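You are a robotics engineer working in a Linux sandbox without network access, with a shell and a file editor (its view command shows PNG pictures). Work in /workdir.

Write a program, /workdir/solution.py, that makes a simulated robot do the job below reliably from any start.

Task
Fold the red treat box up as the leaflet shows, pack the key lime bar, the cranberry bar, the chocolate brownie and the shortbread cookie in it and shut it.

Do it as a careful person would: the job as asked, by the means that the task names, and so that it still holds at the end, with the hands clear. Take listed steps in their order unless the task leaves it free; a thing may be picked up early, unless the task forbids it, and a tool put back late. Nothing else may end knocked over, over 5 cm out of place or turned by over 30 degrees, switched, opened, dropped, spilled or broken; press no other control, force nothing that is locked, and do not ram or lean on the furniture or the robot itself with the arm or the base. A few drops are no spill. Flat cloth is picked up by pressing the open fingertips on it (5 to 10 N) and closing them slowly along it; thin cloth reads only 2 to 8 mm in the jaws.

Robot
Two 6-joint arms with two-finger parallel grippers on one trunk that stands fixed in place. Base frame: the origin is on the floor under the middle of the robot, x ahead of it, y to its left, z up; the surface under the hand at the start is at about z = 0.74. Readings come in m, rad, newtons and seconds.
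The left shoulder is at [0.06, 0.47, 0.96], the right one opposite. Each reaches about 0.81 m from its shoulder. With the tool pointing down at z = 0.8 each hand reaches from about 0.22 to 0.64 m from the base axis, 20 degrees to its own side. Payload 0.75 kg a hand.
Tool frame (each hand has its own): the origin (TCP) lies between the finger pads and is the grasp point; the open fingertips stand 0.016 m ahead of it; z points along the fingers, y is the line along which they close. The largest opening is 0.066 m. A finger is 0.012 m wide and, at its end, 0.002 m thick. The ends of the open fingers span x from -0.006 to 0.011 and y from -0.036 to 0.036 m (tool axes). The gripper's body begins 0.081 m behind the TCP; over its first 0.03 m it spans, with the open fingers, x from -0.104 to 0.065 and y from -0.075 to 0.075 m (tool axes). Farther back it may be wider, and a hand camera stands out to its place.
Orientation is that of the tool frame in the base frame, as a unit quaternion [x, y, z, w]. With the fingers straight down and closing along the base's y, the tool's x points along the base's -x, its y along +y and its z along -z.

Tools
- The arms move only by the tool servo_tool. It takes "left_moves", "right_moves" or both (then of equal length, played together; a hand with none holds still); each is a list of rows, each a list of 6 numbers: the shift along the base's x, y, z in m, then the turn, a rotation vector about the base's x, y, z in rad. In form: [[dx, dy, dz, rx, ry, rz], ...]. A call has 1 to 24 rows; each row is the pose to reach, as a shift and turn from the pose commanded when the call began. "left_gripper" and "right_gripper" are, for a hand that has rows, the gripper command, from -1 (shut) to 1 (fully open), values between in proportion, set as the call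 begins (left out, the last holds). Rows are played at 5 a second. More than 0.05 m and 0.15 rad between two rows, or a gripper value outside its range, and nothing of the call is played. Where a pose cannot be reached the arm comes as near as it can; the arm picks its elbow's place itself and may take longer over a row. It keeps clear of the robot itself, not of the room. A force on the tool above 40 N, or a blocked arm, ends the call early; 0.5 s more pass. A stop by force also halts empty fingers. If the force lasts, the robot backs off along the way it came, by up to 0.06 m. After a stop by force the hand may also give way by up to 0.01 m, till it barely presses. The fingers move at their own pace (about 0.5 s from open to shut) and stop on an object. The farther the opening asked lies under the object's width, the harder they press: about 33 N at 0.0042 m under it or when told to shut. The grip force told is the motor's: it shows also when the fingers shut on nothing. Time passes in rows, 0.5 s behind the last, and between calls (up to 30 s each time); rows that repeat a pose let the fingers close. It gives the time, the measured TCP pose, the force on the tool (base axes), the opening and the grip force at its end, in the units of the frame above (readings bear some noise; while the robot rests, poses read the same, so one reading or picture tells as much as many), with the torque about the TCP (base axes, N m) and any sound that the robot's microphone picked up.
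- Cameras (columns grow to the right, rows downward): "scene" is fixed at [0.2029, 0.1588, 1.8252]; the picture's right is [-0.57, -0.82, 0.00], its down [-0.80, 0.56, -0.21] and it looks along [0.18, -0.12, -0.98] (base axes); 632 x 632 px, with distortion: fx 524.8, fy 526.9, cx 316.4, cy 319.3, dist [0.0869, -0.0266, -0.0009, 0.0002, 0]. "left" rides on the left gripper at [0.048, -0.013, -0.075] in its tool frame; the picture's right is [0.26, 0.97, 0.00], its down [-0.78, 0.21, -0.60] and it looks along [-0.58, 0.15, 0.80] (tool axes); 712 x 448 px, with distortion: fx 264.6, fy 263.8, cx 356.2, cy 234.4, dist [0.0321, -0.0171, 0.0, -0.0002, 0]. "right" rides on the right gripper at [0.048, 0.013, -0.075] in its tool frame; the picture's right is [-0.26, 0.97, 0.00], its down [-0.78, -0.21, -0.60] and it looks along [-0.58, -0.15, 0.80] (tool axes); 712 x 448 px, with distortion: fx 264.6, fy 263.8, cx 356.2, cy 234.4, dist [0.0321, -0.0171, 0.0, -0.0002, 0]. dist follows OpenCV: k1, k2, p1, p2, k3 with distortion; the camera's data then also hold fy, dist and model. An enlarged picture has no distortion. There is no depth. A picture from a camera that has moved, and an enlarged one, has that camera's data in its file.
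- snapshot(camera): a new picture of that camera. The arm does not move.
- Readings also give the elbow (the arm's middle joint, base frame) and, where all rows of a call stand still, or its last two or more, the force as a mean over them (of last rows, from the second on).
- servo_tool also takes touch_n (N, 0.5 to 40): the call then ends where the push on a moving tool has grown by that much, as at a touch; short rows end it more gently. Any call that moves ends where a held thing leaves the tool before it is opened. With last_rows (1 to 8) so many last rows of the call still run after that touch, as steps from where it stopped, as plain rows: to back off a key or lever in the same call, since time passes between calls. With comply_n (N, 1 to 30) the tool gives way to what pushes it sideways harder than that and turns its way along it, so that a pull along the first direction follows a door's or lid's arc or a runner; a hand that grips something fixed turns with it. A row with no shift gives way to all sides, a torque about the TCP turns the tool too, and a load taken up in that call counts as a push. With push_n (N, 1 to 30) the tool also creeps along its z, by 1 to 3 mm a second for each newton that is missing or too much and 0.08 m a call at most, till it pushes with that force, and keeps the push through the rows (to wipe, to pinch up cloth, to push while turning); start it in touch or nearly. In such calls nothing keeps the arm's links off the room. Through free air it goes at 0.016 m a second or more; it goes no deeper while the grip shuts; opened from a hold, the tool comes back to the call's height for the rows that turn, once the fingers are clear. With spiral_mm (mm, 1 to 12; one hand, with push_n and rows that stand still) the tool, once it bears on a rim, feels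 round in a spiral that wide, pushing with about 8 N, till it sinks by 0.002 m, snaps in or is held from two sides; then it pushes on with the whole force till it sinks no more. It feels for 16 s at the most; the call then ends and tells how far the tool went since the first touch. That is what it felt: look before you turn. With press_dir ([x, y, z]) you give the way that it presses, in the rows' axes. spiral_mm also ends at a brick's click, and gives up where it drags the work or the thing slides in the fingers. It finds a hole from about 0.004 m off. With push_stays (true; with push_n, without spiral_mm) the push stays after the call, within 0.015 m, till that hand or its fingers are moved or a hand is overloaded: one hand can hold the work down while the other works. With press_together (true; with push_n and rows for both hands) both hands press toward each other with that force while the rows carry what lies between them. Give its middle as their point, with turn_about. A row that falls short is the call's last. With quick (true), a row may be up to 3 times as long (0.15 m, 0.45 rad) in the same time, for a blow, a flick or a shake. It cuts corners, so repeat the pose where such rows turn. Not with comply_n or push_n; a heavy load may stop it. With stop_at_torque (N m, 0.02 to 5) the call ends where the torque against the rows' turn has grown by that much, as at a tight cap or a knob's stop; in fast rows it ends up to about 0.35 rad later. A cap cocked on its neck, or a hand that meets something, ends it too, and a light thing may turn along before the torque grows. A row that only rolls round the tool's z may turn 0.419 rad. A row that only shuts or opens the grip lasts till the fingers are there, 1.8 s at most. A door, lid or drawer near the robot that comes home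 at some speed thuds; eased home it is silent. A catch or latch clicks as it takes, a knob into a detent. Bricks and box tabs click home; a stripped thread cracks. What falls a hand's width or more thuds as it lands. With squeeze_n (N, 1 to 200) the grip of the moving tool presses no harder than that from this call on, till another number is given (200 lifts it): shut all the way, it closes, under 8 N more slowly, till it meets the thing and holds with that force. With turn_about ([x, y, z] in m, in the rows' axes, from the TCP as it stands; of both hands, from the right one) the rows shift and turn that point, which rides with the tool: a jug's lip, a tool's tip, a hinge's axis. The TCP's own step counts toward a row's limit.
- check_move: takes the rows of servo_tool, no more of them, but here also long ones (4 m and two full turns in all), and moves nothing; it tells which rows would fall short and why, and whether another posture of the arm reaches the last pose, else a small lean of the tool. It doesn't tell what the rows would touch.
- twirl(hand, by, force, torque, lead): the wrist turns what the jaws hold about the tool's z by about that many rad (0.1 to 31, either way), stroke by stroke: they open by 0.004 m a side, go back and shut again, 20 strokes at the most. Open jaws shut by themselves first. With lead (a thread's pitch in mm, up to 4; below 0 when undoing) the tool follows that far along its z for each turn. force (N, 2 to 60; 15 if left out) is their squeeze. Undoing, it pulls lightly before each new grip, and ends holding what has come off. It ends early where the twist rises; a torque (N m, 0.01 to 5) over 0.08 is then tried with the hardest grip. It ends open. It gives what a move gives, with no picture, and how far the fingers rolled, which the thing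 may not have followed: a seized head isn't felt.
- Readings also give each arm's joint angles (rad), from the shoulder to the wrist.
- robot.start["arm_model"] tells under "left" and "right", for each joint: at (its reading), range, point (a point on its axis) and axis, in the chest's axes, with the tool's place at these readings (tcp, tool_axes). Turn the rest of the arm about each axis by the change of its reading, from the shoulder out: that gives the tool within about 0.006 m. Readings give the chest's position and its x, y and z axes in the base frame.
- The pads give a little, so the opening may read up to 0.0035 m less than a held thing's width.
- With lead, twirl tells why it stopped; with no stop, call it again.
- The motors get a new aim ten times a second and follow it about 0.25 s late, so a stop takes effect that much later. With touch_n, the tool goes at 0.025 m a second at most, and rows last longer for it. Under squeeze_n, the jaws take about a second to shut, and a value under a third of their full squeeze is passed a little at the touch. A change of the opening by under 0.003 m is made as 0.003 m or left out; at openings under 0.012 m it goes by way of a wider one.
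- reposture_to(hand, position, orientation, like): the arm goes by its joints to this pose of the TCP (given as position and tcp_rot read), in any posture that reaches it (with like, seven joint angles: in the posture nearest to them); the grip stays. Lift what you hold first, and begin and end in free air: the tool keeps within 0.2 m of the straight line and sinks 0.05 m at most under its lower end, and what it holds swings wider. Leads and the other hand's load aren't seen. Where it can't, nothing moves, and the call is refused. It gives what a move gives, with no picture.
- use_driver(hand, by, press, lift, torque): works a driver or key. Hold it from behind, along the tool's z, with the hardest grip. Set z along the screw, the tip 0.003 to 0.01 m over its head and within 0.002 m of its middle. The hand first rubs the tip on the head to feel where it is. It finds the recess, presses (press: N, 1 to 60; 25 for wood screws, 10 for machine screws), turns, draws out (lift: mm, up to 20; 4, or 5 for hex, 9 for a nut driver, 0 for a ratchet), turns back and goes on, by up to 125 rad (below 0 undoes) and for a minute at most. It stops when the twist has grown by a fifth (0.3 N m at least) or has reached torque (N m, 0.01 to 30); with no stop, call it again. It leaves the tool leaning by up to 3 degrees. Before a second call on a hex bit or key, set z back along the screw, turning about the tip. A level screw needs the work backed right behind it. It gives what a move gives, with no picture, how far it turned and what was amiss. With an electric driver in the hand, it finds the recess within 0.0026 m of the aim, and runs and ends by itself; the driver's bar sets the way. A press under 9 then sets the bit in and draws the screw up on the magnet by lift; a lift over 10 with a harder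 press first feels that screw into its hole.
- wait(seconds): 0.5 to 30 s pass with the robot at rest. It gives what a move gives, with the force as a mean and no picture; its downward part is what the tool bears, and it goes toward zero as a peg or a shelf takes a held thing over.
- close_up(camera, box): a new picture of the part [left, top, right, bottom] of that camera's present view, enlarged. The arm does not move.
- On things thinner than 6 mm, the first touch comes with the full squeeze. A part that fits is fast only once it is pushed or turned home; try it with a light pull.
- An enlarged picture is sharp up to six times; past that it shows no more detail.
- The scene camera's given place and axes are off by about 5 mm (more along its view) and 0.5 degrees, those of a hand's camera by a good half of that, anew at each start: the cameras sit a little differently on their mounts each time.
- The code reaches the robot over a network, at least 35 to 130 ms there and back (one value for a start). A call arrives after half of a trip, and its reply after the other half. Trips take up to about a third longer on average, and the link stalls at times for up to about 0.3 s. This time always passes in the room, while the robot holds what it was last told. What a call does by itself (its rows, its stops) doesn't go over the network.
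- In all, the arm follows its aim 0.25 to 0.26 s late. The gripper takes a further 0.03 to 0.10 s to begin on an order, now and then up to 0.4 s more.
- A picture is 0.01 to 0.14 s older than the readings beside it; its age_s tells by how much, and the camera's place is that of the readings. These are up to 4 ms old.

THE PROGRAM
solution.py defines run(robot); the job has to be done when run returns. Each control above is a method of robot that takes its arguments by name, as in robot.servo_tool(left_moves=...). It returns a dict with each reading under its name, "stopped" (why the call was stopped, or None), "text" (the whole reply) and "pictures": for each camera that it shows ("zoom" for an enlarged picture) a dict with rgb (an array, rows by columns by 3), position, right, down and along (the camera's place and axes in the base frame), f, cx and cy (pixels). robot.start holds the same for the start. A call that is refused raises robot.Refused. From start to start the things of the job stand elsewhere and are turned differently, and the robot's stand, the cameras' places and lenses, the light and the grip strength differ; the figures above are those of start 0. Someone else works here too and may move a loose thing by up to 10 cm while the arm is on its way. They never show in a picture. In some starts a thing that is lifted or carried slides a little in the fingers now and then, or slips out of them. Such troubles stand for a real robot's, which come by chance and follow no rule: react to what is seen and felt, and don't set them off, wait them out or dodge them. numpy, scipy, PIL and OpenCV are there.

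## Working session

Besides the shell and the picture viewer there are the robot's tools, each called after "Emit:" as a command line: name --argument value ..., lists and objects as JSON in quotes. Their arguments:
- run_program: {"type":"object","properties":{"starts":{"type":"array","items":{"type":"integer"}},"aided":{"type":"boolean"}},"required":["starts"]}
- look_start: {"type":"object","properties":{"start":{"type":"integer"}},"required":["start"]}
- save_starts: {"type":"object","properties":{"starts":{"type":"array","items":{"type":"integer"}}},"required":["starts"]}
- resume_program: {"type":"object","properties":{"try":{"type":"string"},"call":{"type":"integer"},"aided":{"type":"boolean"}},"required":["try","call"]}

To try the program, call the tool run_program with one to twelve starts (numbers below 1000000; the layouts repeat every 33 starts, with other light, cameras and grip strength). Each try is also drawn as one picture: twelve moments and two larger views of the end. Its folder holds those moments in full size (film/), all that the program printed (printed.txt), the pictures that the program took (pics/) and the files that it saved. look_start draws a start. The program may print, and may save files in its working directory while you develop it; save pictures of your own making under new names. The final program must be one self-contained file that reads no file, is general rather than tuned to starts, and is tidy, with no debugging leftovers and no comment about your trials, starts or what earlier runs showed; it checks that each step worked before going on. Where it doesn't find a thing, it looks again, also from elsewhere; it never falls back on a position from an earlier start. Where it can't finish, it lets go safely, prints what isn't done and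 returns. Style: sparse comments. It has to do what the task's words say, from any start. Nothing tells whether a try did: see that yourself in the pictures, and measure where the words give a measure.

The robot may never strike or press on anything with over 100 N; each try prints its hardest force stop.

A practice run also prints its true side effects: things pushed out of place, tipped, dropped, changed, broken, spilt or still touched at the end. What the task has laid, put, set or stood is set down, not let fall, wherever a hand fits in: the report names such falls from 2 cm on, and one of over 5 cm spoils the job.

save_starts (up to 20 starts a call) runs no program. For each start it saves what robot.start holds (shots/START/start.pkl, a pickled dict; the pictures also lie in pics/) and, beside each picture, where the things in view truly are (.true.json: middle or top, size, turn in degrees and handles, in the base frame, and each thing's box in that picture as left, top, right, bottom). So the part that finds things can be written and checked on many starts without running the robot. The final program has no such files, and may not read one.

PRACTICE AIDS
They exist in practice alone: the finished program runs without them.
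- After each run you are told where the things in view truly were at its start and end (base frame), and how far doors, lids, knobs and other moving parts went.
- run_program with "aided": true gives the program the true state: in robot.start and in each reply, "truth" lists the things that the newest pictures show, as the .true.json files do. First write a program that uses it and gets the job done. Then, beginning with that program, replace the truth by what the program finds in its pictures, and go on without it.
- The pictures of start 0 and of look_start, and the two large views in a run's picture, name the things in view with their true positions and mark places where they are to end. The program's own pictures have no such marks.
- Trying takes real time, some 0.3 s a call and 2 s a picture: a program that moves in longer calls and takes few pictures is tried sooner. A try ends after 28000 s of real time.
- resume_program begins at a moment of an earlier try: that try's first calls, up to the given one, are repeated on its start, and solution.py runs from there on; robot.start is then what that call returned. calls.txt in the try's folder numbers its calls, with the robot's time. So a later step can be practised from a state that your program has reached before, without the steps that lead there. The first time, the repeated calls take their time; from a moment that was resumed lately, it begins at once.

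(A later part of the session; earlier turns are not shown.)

```bash
cd /workdir; cat lib/d_fold.py
```

```text
# ---------------------------------------------------------------- folding

# How a flap is folded: by which hand and with its camera on which side; where along the crease (mm) and with what
# slant it is prised and laid over; where the other hand pins the box; the angle to go to, and the one that stays.
Flap = namedtuple("Flap", "hand camera prise_at prise_lean span fold_at fold_lean pin_at over stays")
FLAPS = {"far side": Flap("left", (0, -1), -64, (0, 8), 0.059, -30, (15, 35), 50, 150, 90),
         "near side": Flap("left", (0, -1), -10, (0, 8), 0.059, -25, (-15, 42), 50, 153, 90),
         "far wing": Flap("right", (0, 1), 235, (0, -12), 0.057, 240, (15, -32), 152, 160, 90),
         "near wing": Flap("right", (0, 1), 235, (0, -8), 0.057, 240, (-15, -42), 152, 160, 90),
         "flap": Flap("right", (1, 0), 0, (0, 0), 0.057, 0, (0, -25), 145, 116, 66)}
PRISED = 11


class Crease:
    """A crease of a panel that lies on the table, at one place along it."""

    def __init__(self, box, name, along, width=None):
        _, way, distance, outline = PANELS[name]
        self.name, self.out, self.width = name, box.R @ way, width or (outline @ way[:2]).max() - distance
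        self.torque = 1.4 * np.ptp(outline @ abs(cross(way, UP))[:2])
        self.origin = box.p + self.out * distance + box.R @ abs(cross(way, UP)) * along / 1000 + UP * CARD

    def at(self, out, up):
        return self.origin + self.out * out + UP * up

    def turn(self, degrees):
        return rot(cross(self.out, UP) * np.radians(degrees))


def bulge(axes, outward, way, rise):
    """How far the finger on the outward side stands out that way from its tip, up to this height over it."""
    back, sense = np.linspace(0, 0.05, 26)[:, None], np.sign(axes[:, 1] @ outward)
    corners = np.vstack([([x, y * sense, 0] + back * [wider, thicker * sense, -1]) @ axes.T
                         for x, wider in ((-0.0045, -0.39), (0.0045, 0.21)) for y, thicker in ((0, 0.07), (0.002, 0.41))])
    return (corners[corners[:, 2] < rise] @ way).max()


def on_inner_wall(front, top, inner, down):
    """Box y and z (mm) of the inner wall's face, this far down from its crease, and the way into that face."""
    a, b, c = np.cumsum([front, top, inner])
    return (np.array([-81.5 - 48.1 * cos(a) - 6.8 * cos(b) - down * cos(c) - 2 * sin(c),
                      1.5 + 48.1 * sin(a) + 6.8 * sin(b) + down * sin(c) - 2 * cos(c)]), np.array([sin(c), cos(c)]))


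class Folding(Bench):
    """The moves that fold the box. Creases spring back, so each is bent well past the angle that is to stay."""

    def drag_box(self):
        """Slides the box to its place under both hands' fingertips."""
        box = self.box
        spots = {"left": touching(box.at(0, -25 if box.angles["front"] else -105, 2),
                                  self.tool(-15, 25 if box.angles["front"] else 15, (0, -1))),
                 "right": touching(box.at(0, 150, 2), self.tool(-15, -25, (0, 1)))}
        if box.angles["back"]:
            del spots["right"]
        for hand, pose in spots.items():
            self.approach(hand, pose, 0, 0.07)
        self.press(9, **spots)
        turn, rows = rotvec(PLACE.R @ box.R.T), {}
        count = 2 + int((np.linalg.norm(PLACE.p - box.p) + 0.15 * np.linalg.norm(turn)) / 0.007)
        for hand, pose in spots.items():
            points = [box.p + (PLACE.p - box.p) * part + rot(turn * part) @ (pose.p - box.p)
                      for part in np.linspace(0, 1, count + 1)]
            rows[hand] = [Pose(b, pose.R, unit(b - a + UP * 1e-5) * 3.5 - UP * 9) for a, b in zip(points, points[1:])]
        self.body.move(**rows)
        self.box = PLACE.folded(box.angles)
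        self.lift(*spots)

    def pin(self, hand, y, lean=40):
        """Pins the box to the table with shut fingers."""
        pose = touching(self.box.at(0, y, 1.5), self.tool(0, INWARD[hand] * lean, (0, -INWARD[hand])))
        self.approach(hand, pose, 0, 0.07)
        self.press(22, **{hand: pose})

    def pin_front(self, force):
        pose = Pose(self.box.at(0, -75, 52), self.tool(0, 45, (1, 0)))
        self.approach("left", pose, 0)
        self.press(force, left=pose)
        return pose

    def prise(self, hand, crease, axes, span, tilt, squeeze):
        """Gives a flat flap a first set: one fingertip pins the card behind the crease, the other squeezes the
        flap's edge, and the hand tilts about the first. Tells whether the edge came along."""
        arm = self.body[hand]

        def astride(inner, degrees, opening, force=(0, 0, 0)):
            turn = crease.turn(degrees)
            return Pose(inner + turn @ crease.out * opening / 2, turn @ axes, force)

        start = astride(crease.at(crease.width - span, -0.0005), -2.5, span + 0.007)
        self.approach(hand, start, span + 0.007)
        self.press(21, **{hand: start})
        self.body.grip(hand, span - 0.014, 12, 4)
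        inner = arm.actual().p - crease.out * arm.opening / 2
        inner[2] = TABLE + 0.002
        force = -crease.out * 3 - UP * 22
        self.body.move(**{hand: [(astride(inner, a, arm.opening - 0.002, force), 0.006) for a in (-1, 0.5, 2)]})
        # The joints' friction takes a part of the weight, and only a firmly pinned card bears a firm squeeze.
        force -= UP * np.clip(29 - arm.felt[2], 0, 12)
        self.body.move(**{hand: [arm.goal().pressing(force)]})
        self.body.grip(hand, span - 0.018, squeeze, 3)
        opening = arm.opening
        self.body.move(**{hand: [(astride(inner, a, opening - 0.002, force), 0.006) for a in np.linspace(2, tilt, 4)[1:]]})
        self.body.wait(2)
        held = arm.opening > span - 0.016
        self.body.move(**{hand: [(astride(inner, a, opening - 0.001, -UP * 18), 0.008) for a in (tilt, tilt * 0.7, tilt * 0.4)]})
        self.body.open(hand, span + 0.007)
        self.lift(hand)
        return held

    def hook(self, hand, crease, axes, gap, push=3):
        """Sets one open finger under a raised flap's edge. Gives the hand's pose for each angle of the flap."""
        upright = np.degrees(np.arctan2(-axes[2, 2], -axes[:, 2] @ crease.out))
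        outer = axes[:, 1] * np.sign(axes[:, 1] @ crease.out) * 0.033

        def pose(angle, pull=0, squeeze=0, depth=0.009):
            radial, onward = crease.turn(angle) @ crease.out, crease.turn(angle) @ UP
            edge = crease.at(0, -CARD / 2) + radial * crease.width - onward * CARD / 2
            tip = edge - crease.turn(max(angle, upright)) @ crease.out * depth
            return touching(tip - outer, axes, onward * pull - radial * squeeze)

        start = pose(gap).shifted(crease.out * 0.011)
        self.approach(hand, start, 0.066, 0.07)
        self.body.move(**{hand: [start.shifted(UP * 0.015), (start, 0.005), (pose(gap, 0, push), 0.004)]})
        return pose

    def overfold(self, hand, crease, axes, angle):
        """Lays a prised flap over to this angle, keeps it there till the crease has set, and lets it back."""
        arm, pose = self.body[hand], self.hook(hand, crease, axes, PRISED)
        force = pull = crease.torque / (crease.width - 0.005)
        self.body.move(**{hand: [(pose(a, pull * min(a / 40, 1), np.interp(a, [40, 80], [4, 0])), 0.008)
                                 for a in np.linspace(18, angle - 6, 18)]})
        while force < 19:
            lag = (pose(angle).p - arm.actual().p) @ crease.turn(angle) @ UP + 0.0015
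            if lag < 0.001:
                break
            force += min(lag * 700, 4)
            self.body.move(**{hand: [pose(angle - 3, force)]})
        self.body.wait(7)
        self.body.move(**{hand: [(pose(a, pull * max(a - 95, 0) / 70), 0.012)
                                 for a in np.linspace(angle, angle / 2, 8)[1:]]})
        self.lift(hand)

    def fold_ear(self, hand, side, end, now, angle):
        """Comes down astride an ear and sweeps it in, pushing low down so that its side wall stays upright."""
        axes, opening = self.tool(0, -end * 40, (0, end)), 0.044
        outward = self.box.way(side, 0)

        def spot(degrees):
            return self.box.at(side * (87 - 42 * sin(degrees)), end * (78 + 42 * cos(degrees)), 14)

        def pose(degrees, push=0):
            onward = self.box.way(-side * cos(degrees), -end * sin(degrees))
            tip = spot(degrees) - onward * (bulge(axes, outward, onward, 0.031) + CARD / 2)
            return Pose(tip - outward * opening / 2, axes, onward * push)

        starts = (Pose(spot(a), axes) for a in np.arange(now - 5, 25, 6))
        start = next((s for s in starts if self.body[hand].solve(s.shifted(outward * 0.003)) is not None), pose(30))
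        self.approach(hand, start, opening, 0.07)
        first = np.clip(now, -10, 40)
        sweep = np.linspace(first, angle, 2 + int((angle - first) / 12))
        self.body.move(**{hand: [start.shifted(UP * 0.035), (start, 0.01), *[(pose(a, 1.5), 0.009) for a in sweep]]})
        self.body.wait(6)
        self.body.move(**{hand: [(pose(a), 0.012) for a in np.linspace(angle, 55, 8)[1:]]})
        self.lift(hand)

    def square_sides(self):
        """Nudges each side wall in till its ears rest on the floor; raised ears would prop the front wall's top."""
        def pose(side, x, push=0):
            return Pose(self.box.at(side * (x - 22), -15, 38), self.tool(0, 35, (0, -1)), self.box.way(-side * push, 0))

        for side in SIDES:
            self.approach("left", pose(side, 113), 0.044, 0.04)
            self.body.move(left=[pose(side, 113), (pose(side, 88, 4), 0.005)])
            self.body.wait(2)
            self.body.move(left=[(pose(side, 108), 0.007), pose(side, 108).shifted(UP * 0.04)])

    def astride_front(self, spot, finger, lean, opening=66, force=(0, 0)):
        """The left hand's pose with its outer (-1) or its inner (1) fingertip at this box y and z."""
        y, z = np.array(spot) - finger * opening / 2 * np.array([cos(lean), sin(lean)])
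        return Pose(self.box.at(0, y, z), self.tool(0, lean, (1, 0)), self.box.way(0, *force))

    def raise_front(self):
        """Swings the front wall up against the ears."""
        pose = self.hook("left", Crease(self.box, "front", 0, 0.0998), self.tool(0, 38, (1, 0)), 5, 6)
        self.body.move(left=[(pose(a, np.interp(a, [0, 20, 90], [0, 2.5, 3]), np.interp(a, [9, 20, 50], [5, 2, 0]),
                                   np.interp(a, [10, 40], [0.009, 0.014])), 0.012) for a in np.linspace(9, 94, 18)])
        self.body.wait(3)
        self.body.move(left=[(pose(a), 0.02) for a in np.linspace(85, 35, 6)])
        self.lift("left")

    def crease_top(self):
        """Bends the front wall's top strip down over the ears. The fingertip draws the inner wall taut as it pushes;
        otherwise the inner wall's crease would give instead."""
        def pushing(front, top, down, push):
            spot, into = on_inner_wall(front, top, 14, down)
            return self.astride_front(spot, -1, 30, force=into * push), 0.008

        start = self.astride_front((-175, 50), -1, 30)
        self.approach("left", start, 0.066)
        self.body.move(left=[start, *[pushing(front, 4, 30, 1.5) for front in (45, 58, 70)],
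                             pushing(82, 8, 25, 2), pushing(82, 8, 10, 2), pushing(84, 8, 12, 3)])
        self.body.move(left=[pushing(91, top, down, push) for top, down, push in ((12, 14, 6), (32, 17, 8), (52, 20, 9))])
        self.body.move(left=[pushing(91, top, down, 9) for top, down in ((72, 23), (88, 25), (100, 26))])
        self.body.wait(5)
        self.body.move(left=[pushing(front, top, 26, 0) for front, top in ((88, 80), (75, 62), (55, 48), (45, 40))])
        self.lift("left", height=0.04)

    def roll_front(self):
        """One finger rolls the inner wall down over the ears while the other backs the front wall, till they pinch."""
        def pushing(front, top, inner, down, push):
            spot, into = on_inner_wall(front, top, inner, down)
            return self.astride_front(spot, 1, 5, force=into * push)

        if self.box.angles["inner"] < 45:
            opening, way = 66, [pushing(*step) for step in ((42, 50, 5, 28, 0), (65, 62, 5, 30, 2), (85, 70, 8, 32, 4),
                                                            (91, 90, 10, 34, 6), (91, 94, 25, 37, 6), (91, 94, 38, 39, 6))]
        else:
            # An inner wall that has been rolled before lies on the ears till the front wall is upright.
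            opening, way = 45, [self.astride_front((y, z), -1, lean, 45, (push, 0)) for y, z, lean, push in (
                (-135, 22, 45, 0), (-108, 30, 45, 1), (-96, 38, 42, 2), (-83, 41, 40, 3), (-83, 32, 22, 3), (-83, 17, 5, 3))]
        self.approach("left", way[0], opening / 1000, 0.04)
        self.body.move(left=[way[0], *[(pose, 0.008) for pose in way[1:]]])
        self.box.angles |= {"front": 51, "top": 55, "inner": 65}
        for inner in (38, 50, 62):
            spot, into = on_inner_wall(90, 94, inner, 39)
            opening = spot[0] + 83
            rows = self.body.trace("left", [(self.astride_front(spot, 1, 5, opening, (0, into[1] * 5)), 0.006)])
            self.body.play({"left": rows}, {"left": opening / 1000}, slips=True)
        rows = self.body.trace("left", [(self.astride_front((-83, 13), -1, 5, 9), 0.002)])
        self.body.play({"left": rows}, {"left": 0}, slips=True, squeeze_n=200)
        self.body.wait(2)

    def seat_tabs(self):
        """Rocks the pinching hand, so that its inner finger draws the inner wall down till the tabs click."""
        for lean in (0, -5, -10, -14, 0, 12, 20, 10, 0, -6, -12, -17, 5, 22, 5, -8, -18):
            rows = self.body.trace("left", [(self.astride_front((-83, 13), -1, lean, 9, (0, -4)), 0.002)])
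            self.body.play({"left": rows}, slips=True)
            if self.body.clicks >= 2 and lean < -10:
                break
        self.body.move(left=[self.body["left"].goal().pressing((0, 0, 0))])
        self.body.open("left", 0.066)
        self.lift("left", height=0.09)

    def lift_lid(self):
        """Takes the lid by a wing and lifts it, so that the back wall's crease sets."""
        def pose(degrees, pull=0):
            spot = self.box.at(76, 81.5 + 135 * cos(degrees) - 22 * sin(degrees), 135 * sin(degrees) + 22 * cos(degrees))
            return Pose(spot, self.tool(-5, np.interp(degrees, [0, 60], [-18, -2]), (0, -1)),
                        self.box.way(0, -sin(degrees), cos(degrees)) * pull)

        self.approach("right", pose(0), 0.03, 0.06)
        self.body.move(right=[(pose(0), 0.012)])
        self.body.grip("right", 0, 10)
        self.body.move(right=[(pose(a, 2), 0.012) for a in np.linspace(5, 58, 11)])
        self.body.wait(3)
        self.body.move(right=[(pose(a), 0.015) for a in np.linspace(52, 32, 5)])
        self.body.open("right", 0.03)
        self.lift("right", height=0.09)
        self.rest("right")

    def behind_lid(self, back, lid, push=0, forward=0):
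        """The pose of the right fingertips on the lid's outside."""
        both, out = back + lid, np.interp(back, [60, 85], [135, 100])
        spot = self.box.at(0, 81.5 + 48 * cos(back) + out * cos(both) + 2 * sin(both),
                           1.5 + 48 * sin(back) + out * sin(both) - 2 * cos(both))
        into, axes = self.box.way(0, -sin(both), cos(both)), self.tool(0, -52, (0, 1))
        return Pose(spot - into * 0.0045 * abs(axes[:, 0] @ into), axes, into * push + self.box.way(0, -forward))

    def push_back_up(self, angle):
        """Pushes the back wall up to this angle from behind the lid."""
        now = min(self.box.angles["back"], 50)
        start = self.behind_lid(now - 10, 0)
        self.approach("right", start.shifted(self.box.way(0, 0.05)), 0, 0.06)
        self.body.move(right=[start.shifted(self.box.way(0, 0.05)), start,
                              *[(self.behind_lid(a, 5, 1.5), 0.018) for a in np.linspace(now - 3, angle, 11)]])

    def raise_back(self):
        self.push_back_up(93)
        self.body.wait(5)
        self.body.move(right=[*[(self.behind_lid(a, 0), 0.025) for a in np.linspace(85, 40, 6)],
                              self.behind_lid(40, 0).shifted(self.box.way(0, 0.06))])

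    def on_flap(self, gape, flap, push=0, close=0, lean=None):
        """The left hand's pose astride the lid's front corner, one fingertip on the flap and one on the lid, with
        the lid this far from shut; push is toward the hinge."""
        along, shut = np.array([cos(gape), -sin(gape)]), np.array([-sin(gape), -cos(gape)])
        spot = [81, 49.5] - along * (153.2 + 19 * cos(flap) + 2 * sin(flap)) + shut * (19 * sin(flap) - 2 * cos(flap))
        return self.astride_front(spot, -1, lean or 40 - gape, 32, along * push + shut * close)

    def swing_lid(self):
        """Brings the lid forward, while the other hand pins the front wall."""
        pin = self.pin_front(14)
        self.push_back_up(91)
        self.body.move(right=[(self.behind_lid(91, a, 2.5, 1), 0.014) for a in (18, 30, 42, 54)])
        self.body.move(left=[pin, pin.shifted(self.box.way(0, -0.04, 0.035))])

    def tuck_flap(self):
        """One hand backs the box while the other bends the flap in and lowers it behind the front wall."""
        first = self.on_flap(37, 65, lean=45)
        self.body.move({"left": 0.032}, left=[
            first.shifted(self.box.way(0, -0.045, 0.025)), first.shifted(self.box.way(0, -0.006, 0.012)),
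            (first, 0.005), (self.on_flap(33, 70, 1, 1.2, 45), 0.005)])
        stop = Pose(self.box.at(0, 84.5, 41), self.body["right"].goal().R)
        self.body.move(right=[self.behind_lid(88, 35), stop.shifted(self.box.way(0, 0.023, 0.05)),
                              stop.shifted(self.box.way(0, 0.015)), (stop.shifted(self.box.way(0, 0.003)), 0.004)])
        for force in (8, 11, 14):
            self.body.move(left=[(self.on_flap(32, 70, 1, 1.2), 0.005)])
            steps = np.repeat([(31, 80, 0.5), (28, 92, 0.75), (24, 102, 1), (20, 106, 1), (16, 106, 1), (13, 106, 1),
                               (10, 106, 1), (10, 106, 1), (10, 100, 0.5), (10, 96, 0), (10, 92, 0)], 2, 0) * [1, 1, force]
            self.body.move(left=[(self.on_flap(gape, flap, push, 0.8), 0.1) for gape, flap, push in steps],
                           right=[(stop.pressing(self.box.way(0, -push * cos(gape))), 0.1) for gape, _, push in steps])
            # A flap that has stayed outside the front wall keeps the hand back.
            if (self.body["left"].goal().p - self.body["left"].actual().p) @ self.box.way(0, 1) < 0.005:
                break
            self.body.move(left=[(self.on_flap(gape, 65, 0, 0.8), 0.008) for gape in (12, 22, 32)])
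        else:
            raise Trouble("the flap does not go in")
        self.body.move(left=[(self.astride_front((y, 74), 1, lean, 32, (0, -1.5)), 0.008) for y, lean in ((-47, 25), (-50, 0))])
        self.press_lid()
        self.body.move(right=[stop.shifted(self.box.way(0, 0.03, 0.01))])
        self.lift("left")
        self.body.move(right=[stop.shifted(self.box.way(0, 0.08, 0.08))])

    def press_lid(self):
        """Presses the lid flush: one fingertip is on it, and the other lands on the front wall."""
        for force in (3, 6, 9, 13):
            self.body.move(left=[(self.astride_front((-77, 51), -1, 0, 32, (0, -force)), 0.005)])
            if self.box.local(self.body["left"].actual().p)[2] < 52.5:
                break
        self.body.wait(5)
```

```bash
cd /workdir; cat lib/e_pack.py; cat lib/f_job.py
```

```text
# ---------------------------------------------------------------- handling the treats

BITE, SQUEEZE = 0.0045, 4
# The room that the hands need around the box while they fold it (mm).
ROOM = [(s * x, y) for x, y in ((60, -230), (170, -140), (170, 290), (60, 370)) for s in (1, -1)]
LOOKOUTS = [(0.26, 0.4, 0.98), (0.42, 0.31, 0.95), (0.3, 0.2, 1.0), (0.44, 0.22, 0.98)]


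def heading(v):
    return np.arctan2(v[1], v[0])


def depth_in(hull, point):
    return cv2.pointPolygonTest(hull, (float(point[0]), float(point[1])), True)


class Packing(Bench):
    """Finding, moving and packing the treats."""

    def nearer_hand(self, p):
        return "left" if p[1] > -0.03 else "right"

    def search(self, names):
        """Finds these treats, from one lookout after another."""
        best, views = dict.fromkeys(names, (0.12, None)), []
        first = self.nearer_hand(self.treats[names[0]].p) if names[0] in self.treats else "left"
        for pair in (LOOKOUTS[:2], LOOKOUTS[2:]):
            for hand in (first, OTHER[first]):
                for spot in pair:
                    if min(score for score, _ in best.values()) < 0.4:
                        p = np.array(spot) * [1, INWARD[hand], 1]
                        self.approach(hand, Pose(p, leaning(self.body[hand], p, 0)), 0.066, 0)
                        views.append(self.view(hand))
                        for name in names:
                            treat, score = find_treat(views[-1], name, self.box)
                            best[name] = max(best[name], (score, treat), key=lambda pair: pair[0])
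                self.rest(hand)
        for name, (score, treat) in best.items():
            if treat is None:
                treat, score = find_treat(self.view("scene"), name, self.box)
                if score < 0.12:
                    raise Trouble(f"the {name} was not found")
            self.treats[name] = treat
        for view in views:
            self.chart(view)

    def grasp(self, treat, turn, lean, cant):
        """The pose that takes the treat across, turned and slanted along it and across it (degrees)."""
        along, across = rot(UP * (treat.yaw + np.radians(turn))).T[:2]
        R = frame(along * np.tan(np.radians(lean)) + across * np.tan(np.radians(cant)) - UP, across)
        return touching(treat.p + UP * (BITE + 0.02 * abs(sin(cant)) - 0.002 * abs(sin(lean))) + R[:, 2] * [0.005, 0.005, 0], R)

    def path(self, start, goal):
        """The places that a treat is carried through: low, but clear of the other treats and of the box."""
        points, cloud = np.linspace(start, goal, 4 + int(np.linalg.norm(goal - start) / 0.025)), self.box.cloud()
        gaps = np.linalg.norm(points[:, None, :2] - cloud[:, :2], axis=2)
        points[:, 2] = np.maximum((cloud[:, 2] + 0.014 - np.maximum(gaps - 0.055, 0) * 1.5).max(1), TABLE + 0.026)
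        return np.vstack([points, goal])

    def route(self, treat, grasp, path, turn):
        """The hand's poses along the path, turning the treat by this much on the way."""
        turns = [rot(UP * turn * part) for part in np.append(np.linspace(0, 1, len(path) - 1), 1)]
        return [Pose(p + R @ (grasp.p - treat.p), R @ grasp.R) for p, R in zip(path, turns)]

    def plan(self, hand, treat, goal, way, leans, cants=(0,)):
        """The best way to take the treat and bring it to the goal with its length along way: the grasp's angles and
        the turn. None if there is none."""
        arm, path, options = self.body[hand], self.path(treat.p, goal), []
        cloud = self.box.cloud()
        obstacles = np.vstack([cloud[cloud[:, 2] > TABLE + 0.01, :2], arm.shoulder[:2], *[
            other.outline(wider) for other in self.treats.values() if other is not treat for wider in (0, -0.01)]])
        margin = unit((treat.p - arm.shoulder) * [1, 1, 0]) * 0.01
        step = 30 if treat.round else 90 if treat.length == treat.width else 180
        for angles in product(range(0, 360, step), leans, cants):
            pose = self.grasp(treat, *angles)
            q = arm.solve(pose)
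            if (q is None or q[1] > arm.range[1, 1] - 0.08 or (pose.p + HAND @ pose.R.T)[:, 2].min() < TABLE + 0.03
                    or self.intrusion(hand, q) or any(arm.solve(pose.shifted(by)) is None for by in (UP * 0.08, margin))):
                continue
            short = (heading(way) - treat.yaw - np.radians(angles[0]) + np.pi) % (2 * np.pi) - np.pi
            for turn in (short, short - np.copysign(2 * np.pi, short)):
                poses = [pose.shifted(UP * 0.08), pose, *self.route(treat, pose, path, turn)]
                # What stands at the back of the table leans away.
                corners = np.vstack([pose.p + HAND @ pose.R.T for pose in poses])
                corners[:, 0] = np.maximum(corners[:, 0] - 0.5 * (corners[:, 2] - TABLE), 0.36)
                fingers = [pose.p + pose.R @ [x, y, 0] for x in (-0.005, 0.005) for y in (-0.036, 0.036)]
                gap = min(np.linalg.norm(obstacles - finger[:2], axis=1).min() for finger in fingers)
                risk = max(0.02 - self.margins(corners).min(), 0) + max(0.012 - gap, 0) * 5
                options.append((abs(angles[1]) / 10 + abs(angles[2]) / 4 + abs(turn) * 0.3 + risk * 100, angles, turn, poses))
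        for _, angles, turn, poses in sorted(options, key=lambda option: option[0]):
            try:
                rows = self.body.trace(hand, poses[1:], (arm.solve(poses[0]), np.zeros(3)))
            except Trouble:
                continue
            if rows[-1][0][1] < arm.range[1, 1] - 0.13 and not any(self.intrusion(hand, q) or abs(q[4]) < 0.15 for q, _ in rows):
                return angles, turn
        return None

    def move_treat(self, hand, name, goal, way, angles, turn):
        """Takes a treat as planned, once a close look shows it there, and sets it down at the goal."""
        arm, treat = self.body[hand], self.treats[name]
        grasp = self.grasp(treat, *angles)
        self.approach(hand, grasp, 0.066, 0.08)
        period = np.pi / 2 if treat.length == treat.width else np.pi
        for slack, height in ((0.03, 0.024), (0.008, 0)):
            seen, score = find_treat(self.view(hand), name, self.box, treat.p, z=treat.p[2])
            if score < 0.15:
                del self.treats[name]
                raise Trouble(f"the {name} is no longer there")
            twist = 0 if treat.round else (seen.yaw - treat.yaw + period / 2) % period - period / 2
            moved = np.linalg.norm(seen.p - treat.p) > slack or abs(twist) > slack * 20
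            seen.yaw, turn = treat.yaw + twist, turn - twist
            treat = self.treats[name] = seen
            if moved:
                raise Trouble(f"the {name} has been moved")
            grasp = self.grasp(treat, *angles)
            self.body.move(**{hand: [(grasp.shifted(UP * 0.024), 0.02), (grasp.shifted(UP * height), 0.006)]})
        poses = self.route(treat, grasp, self.path(treat.p, goal), turn)
        rows = self.body.trace(hand, [(poses[0], 0.012), *poses[1:-1], (poses[-1].shifted(UP * 0.012), 0.015), (poses[-1], 0.004)])
        self.body.grip(hand, 0, SQUEEZE, 12)
        del self.treats[name]
        try:
            if not treat.width - 0.012 < arm.opening < treat.width + 0.007:
                raise Trouble(f"the {name} is not in the fingers")
            self.body.play({hand: rows})
        except Trouble:
            self.put_back(hand, [grasp, *poses[:-1]])
            raise
        self.treats[name] = Treat(name, goal, heading(way))
        self.body.open(hand, treat.width + 0.009)
        self.body.move(**{hand: [(poses[-1].shifted(UP * 0.024), 0.008),
                                 *[pose.shifted(UP * 0.02) for pose in poses[-2::-1] if pose.p[2] > TABLE + 0.045]]})

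    def put_back(self, hand, poses):
        """After a mishap: takes what may still be in the fingers back along its way, and raises the hand."""
        arm = self.body[hand]
        self.body.grip(hand, 0, SQUEEZE, 8)
        if arm.opening > 0.025:
            reached = np.argmin([np.linalg.norm(pose.p - arm.actual().p) for pose in poses])
            self.body.move(**{hand: [*poses[reached:0:-1], (poses[0], 0.005)]})
        self.body.open(hand, 0.064)
        here = arm.actual()
        self.body.move(**{hand: [here.shifted(UP * np.clip(TABLE + 0.09 - here.p[2], 0.03, 0.08))]})

    def room(self):
        """The part of the table that the box and the hands will need."""
        between = Box((self.box.p + PLACE.p) / 2, rot(rotvec(PLACE.R @ self.box.R.T) / 2) @ self.box.R, self.box.angles)
        points = np.vstack([[PLACE.at(*corner) for corner in ROOM], *self.box.slabs(), *between.slabs()])
        return cv2.convexHull(points[:, :2].astype(np.float32))

    def free_spot(self, hand, name, room):
        """A place on the table within the hand's easy reach, clear of the room and of the other treats."""
        spots = np.array([(x, y, TABLE) for x in MAP_X[::2] if 0.32 < x < 0.6 for y in MAP_Y[::2]])
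        spots = spots[abs(np.linalg.norm((spots - self.body[hand].shoulder)[:, :2], axis=1) - 0.41) < 0.14]
        clear = np.min([self.margins(spots) - 0.04, self.edge - 0.1 - spots[:, 1], [-depth_in(room, p) - 0.036 for p in spots],
                        *[np.linalg.norm(spots - other.p, axis=1) - 0.08
                          for other in self.treats.values() if other.name != name]], 0)
        return spots[np.argmax(np.minimum(clear, 0.012) - 0.03 * np.linalg.norm(spots - self.treats[name].p, axis=1))]

    def park(self, name, room):
        """Moves a treat to a free place from where it is easily taken."""
        if name not in self.treats:
            self.search([name])
        treat = self.treats[name]
        hand = self.nearer_hand(treat.p)
        goal = self.free_spot(hand, name, room)
        way = goal - self.body[hand].shoulder
        plan = self.plan(hand, treat, goal, way, (0, 10, 20, 30, 40, 45), (0, 10, -10, 20, -20))
        if plan is None:
            self.draw_nearer(hand, self.treats.pop(name))
        else:
            self.move_treat(hand, name, goal, way, *plan)

    def draw_nearer(self, hand, treat):
        """Draws a treat that lies too far or too near the furniture into the open, under a light fingertip."""
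        arm = self.body[hand]
        inward = ([0.34, 0.31 * INWARD[hand], TABLE] - treat.p) * [1, 1, 0]
        inward *= min(0.12 / np.linalg.norm(inward), 1)
        for aside, roll in product((0, 15, 30, 40), (0, 90 * INWARD[hand])):
            start, end = (touching(p + UP * TALL, leaning(arm, p, np.interp(np.linalg.norm((p - arm.shoulder)[:2]), [0.56, 0.72], [8, 48]),
                                                          aside, roll)) for p in (treat.p + unit(inward) * 0.008, treat.p + inward))
            q = arm.solve(start)
            if q is not None and not self.intrusion(hand, q):
                break
        else:
            raise Trouble(f"the {treat.name} cannot be reached")
        self.approach(hand, start, 0, 0.025)
        self.press(3, **{hand: start})
        self.body.move(**{hand: [(end.pressing(unit(inward) - UP * 3), 0.006)]})
        self.lift(hand)

    def stow(self, name):
        """Puts a treat in its place in the box; one that lies awkwardly is first brought nearer."""
        if name not in self.treats:
            self.search([name])
        treat = self.treats[name]
        hand = self.nearer_hand(treat.p)
        goal, way = self.box.at(*TREATS[name][3], CARD * 1000), self.box.way(0, INWARD[hand])
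        plan = self.plan(hand, treat, goal, way, (0, 8, 15, 22))
        if plan is None:
            corners = np.vstack(self.box.slabs())[:, :2].astype(np.float32)
            self.park(name, cv2.convexHull(np.vstack([corners + [[0, 0.03]], corners]).astype(np.float32)))
        else:
            self.move_treat(hand, name, goal, way, *plan)
            self.packed.add(name)

    def look_inside(self):
        """Sees from above whether the packed treats lie in the box, and forgets those that do not."""
        unseen = set(self.packed)
        for y, lean in ((-45, 12), (-20, 5), (-70, 28)):
            if unseen:
                self.approach("left", Pose(self.box.at(0, y, 130), self.tool(0, lean, (0, -1))), 0.066, 0)
                view = self.view("left")
            for name in sorted(unseen):
                treat, score = find_treat(view, name, self.box, self.box.p, 0.075, TABLE + CARD)
                if score > 0.1 and np.all(abs(self.box.local(treat.p)[:2]) < [70, 62]):
                    self.treats[name] = treat
                    unseen.remove(name)
        for name in unseen:
            self.packed.remove(name)
            del self.treats[name]
        self.rest("left")


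# ---------------------------------------------------------------- the job

class Job(Folding, Packing):
    """The steps of the job, each repeated till it is seen or felt to have worked."""

    def get_ready(self):
        for _ in range(3):
            self.survey()
            if all(self.calibrate(hand) for hand in HANDS):
                break
        else:
            raise Trouble("the arms could not be calibrated")
        # From here on, places are reckoned from the arms rather than from the scene camera.
        common = (self.body["left"].shift + self.body["right"].shift) * [0.5, 0.5, 0]
        for arm in self.body.arms.values():
            arm.shift = arm.shift - common
        self.box.p -= common
        self.stand_back()
        self.locate()
        self.search(list(TREATS))
        self.make_room()

    def in_place(self, shift, turn):
        return np.linalg.norm(self.box.p - PLACE.p) < shift and abs(self.box.yaw - PLACE.yaw) < turn

    def make_room(self, slack=0.012):
        """Moves the treats out of the way, and the box to where both hands can work on it."""
        def in_the_way(name):
            room = self.room()
            return name not in self.treats or any(depth_in(room, point) > 0 for point in self.treats[name].outline())

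        for name in TREATS:
            if name not in self.packed and in_the_way(name):
                self.attempt(f"move the {name} aside", lambda _: self.park(name, self.room()),
                             lambda: not in_the_way(name), 5)
        if not self.in_place(slack, slack * 4):
            self.attempt("slide the box into place", lambda _: self.drag_box(),
                         lambda: self.locate() or self.in_place(0.015, 0.07))

    def step(self, what, action, done, tries=4):
        """A step on the box, which is brought back first if it has been shifted far."""
        def act(count):
            if (count or not self.in_place(0.019, 0.12)) and self.box.angles["lid"] < 20:
                self.make_room(0.012 if count < 2 else 0.007)
            action(count)

        self.attempt(what, act, lambda: self.locate() or done(), tries)

    def prise_up(self, name, hand, along, axes, span, tilt, width=None):
        def action(count):
            held = self.prise(hand, Crease(self.box, name, along, width), self.tool(*axes), span, tilt, (15, 17, 13)[count % 3])
            self.box.angles[name] = PRISED * held

        self.box.angles[name] = 0
        self.step(f"prise up the {name}", action, lambda: self.box.angles[name], 8)

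    def fold_flaps(self, *names):
        def prise(name, flap):
            self.prise_up(name, flap.hand, flap.prise_at, (*flap.prise_lean, flap.camera), flap.span, 24)

        def fold(name, flap):
            if self.box.angles[name] < PRISED / 2:
                prise(name, flap)
            self.pin(OTHER[flap.hand], flap.pin_at)
            self.overfold(flap.hand, Crease(self.box, name, flap.fold_at), self.tool(*flap.fold_lean, flap.camera), flap.over)
            self.box.angles |= {name: flap.stays} | {ear: -20 for ear in NAMES if PANELS[ear][0] == name}

        for name in names:
            prise(name, FLAPS[name])
        for name in names:
            self.step(f"fold the {name} up", lambda _: fold(name, FLAPS[name]),
                      lambda: self.stands(name, FLAPS[name].stays, 20))

    def fold_sides(self):
        self.fold_flaps("far side", "near side")

    def ear_angle(self, name):
        """An ear that is folded in shows only by its cut edges."""
        angle, clarity = gauge_ear(self.views, self.box, name)
        self.box.angles[name] = angle if clarity > 0.9 else gauge(self.views, self.box.folded({name: 0}), name, -60, 30) or 1
        return self.box.angles[name]

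    def fold_ears(self):
        for hand, end, pin_at, over, least in (("left", -1, 50, 152, 78), ("right", 1, -108, 158, 85)):
            ears = {f"{SIDES[side]} {'front' if end < 0 else 'back'} ear": side for side in (-1, 1)}

            def action(count):
                self.pin(OTHER[hand], pin_at)
                for name, side in ears.items():
                    if self.box.angles[name] < least:
                        self.fold_ear(hand, side, end, self.box.angles[name], over + count * 2)
                        self.box.angles[name] = over * 0.6

            for name in ears:
                self.ear_angle(name)
            self.step("fold the ears in", action, lambda: min([self.ear_angle(name) for name in ears]) >= least)

    def fold_front(self):
        def stand_up(count):
            if count == 2 or not self.box.angles["inner"]:
                self.prise_up("inner", "left", 0, (8, 0, (1, 0)), 0.048, 30, 0.0449)
            self.pin("right", 62, 42)
            self.raise_front()

        def crease(_):
            self.pin("right", 62, 42)
            self.square_sides()
            self.crease_top()
            self.box.angles |= {"front": 50, "top": 55, "inner": 15}

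        def lock(_):
            self.pin("right", 62, 42)
            self.roll_front()
            self.seat_tabs()
            if self.body.clicks:
                self.box.angles |= {name: 90 for name in NAMES if "front" in name} | {"top": 82, "inner": 98}

        self.step("stand the front wall up", stand_up, lambda: self.stands("front", 45, 20))
        self.step("crease the front wall's top", crease, lambda: self.box.angles["top"])
        self.body.clicks = 0
        self.step("lock the front wall's tabs", lock, lambda: self.body.clicks and self.stands("front", 90, 15))

    def fold_lid(self):
        self.fold_flaps("far wing", "near wing")
        self.fold_flaps("flap")

    def fold_back(self):
        def action(_):
            self.pin_front(18)
            if self.box.angles["back"] < 20:
                self.lift_lid()
                self.box.angles["back"] = 28
            self.raise_back()
            self.box.angles["back"] = 48

        self.step("stand the back wall up", action, lambda: self.stands("back", 48, 9))

    def pack(self):
        for _ in range(3):
            for name in TREATS:
                if name not in self.packed:
                    self.attempt(f"pack the {name}", lambda _: self.stow(name),
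                                 lambda: self.locate() or name in self.packed, 8)
            self.look_inside()
            if len(self.packed) == len(TREATS):
                return
        raise Trouble("not all the treats are seen in the box")

    def shut(self):
        def action(_):
            self.swing_lid()
            self.tuck_flap()
            self.box.angles |= {"back": 90, "lid": 90, "flap": 90}

        self.step("shut the lid", action, lambda: self.stands("lid", 90, 7))


def run(robot):
    job = Job(robot)
    steps = [("make ready", job.get_ready), ("fold the sides", job.fold_sides), ("fold the ears", job.fold_ears),
             ("fold the front wall", job.fold_front), ("fold the lid's wings and flap", job.fold_lid),
             ("fold the back wall", job.fold_back), ("pack the treats", job.pack), ("shut the box", job.shut)]
    for i, (_, step) in enumerate(steps):
        try:
            step()
        except Trouble as trouble:
            job.stand_back()
            print(f"Stopped: {trouble}. Not done: {', '.join(what for what, _ in steps[i:])}.")
            return
    print("The box is folded, packed and shut.")
```

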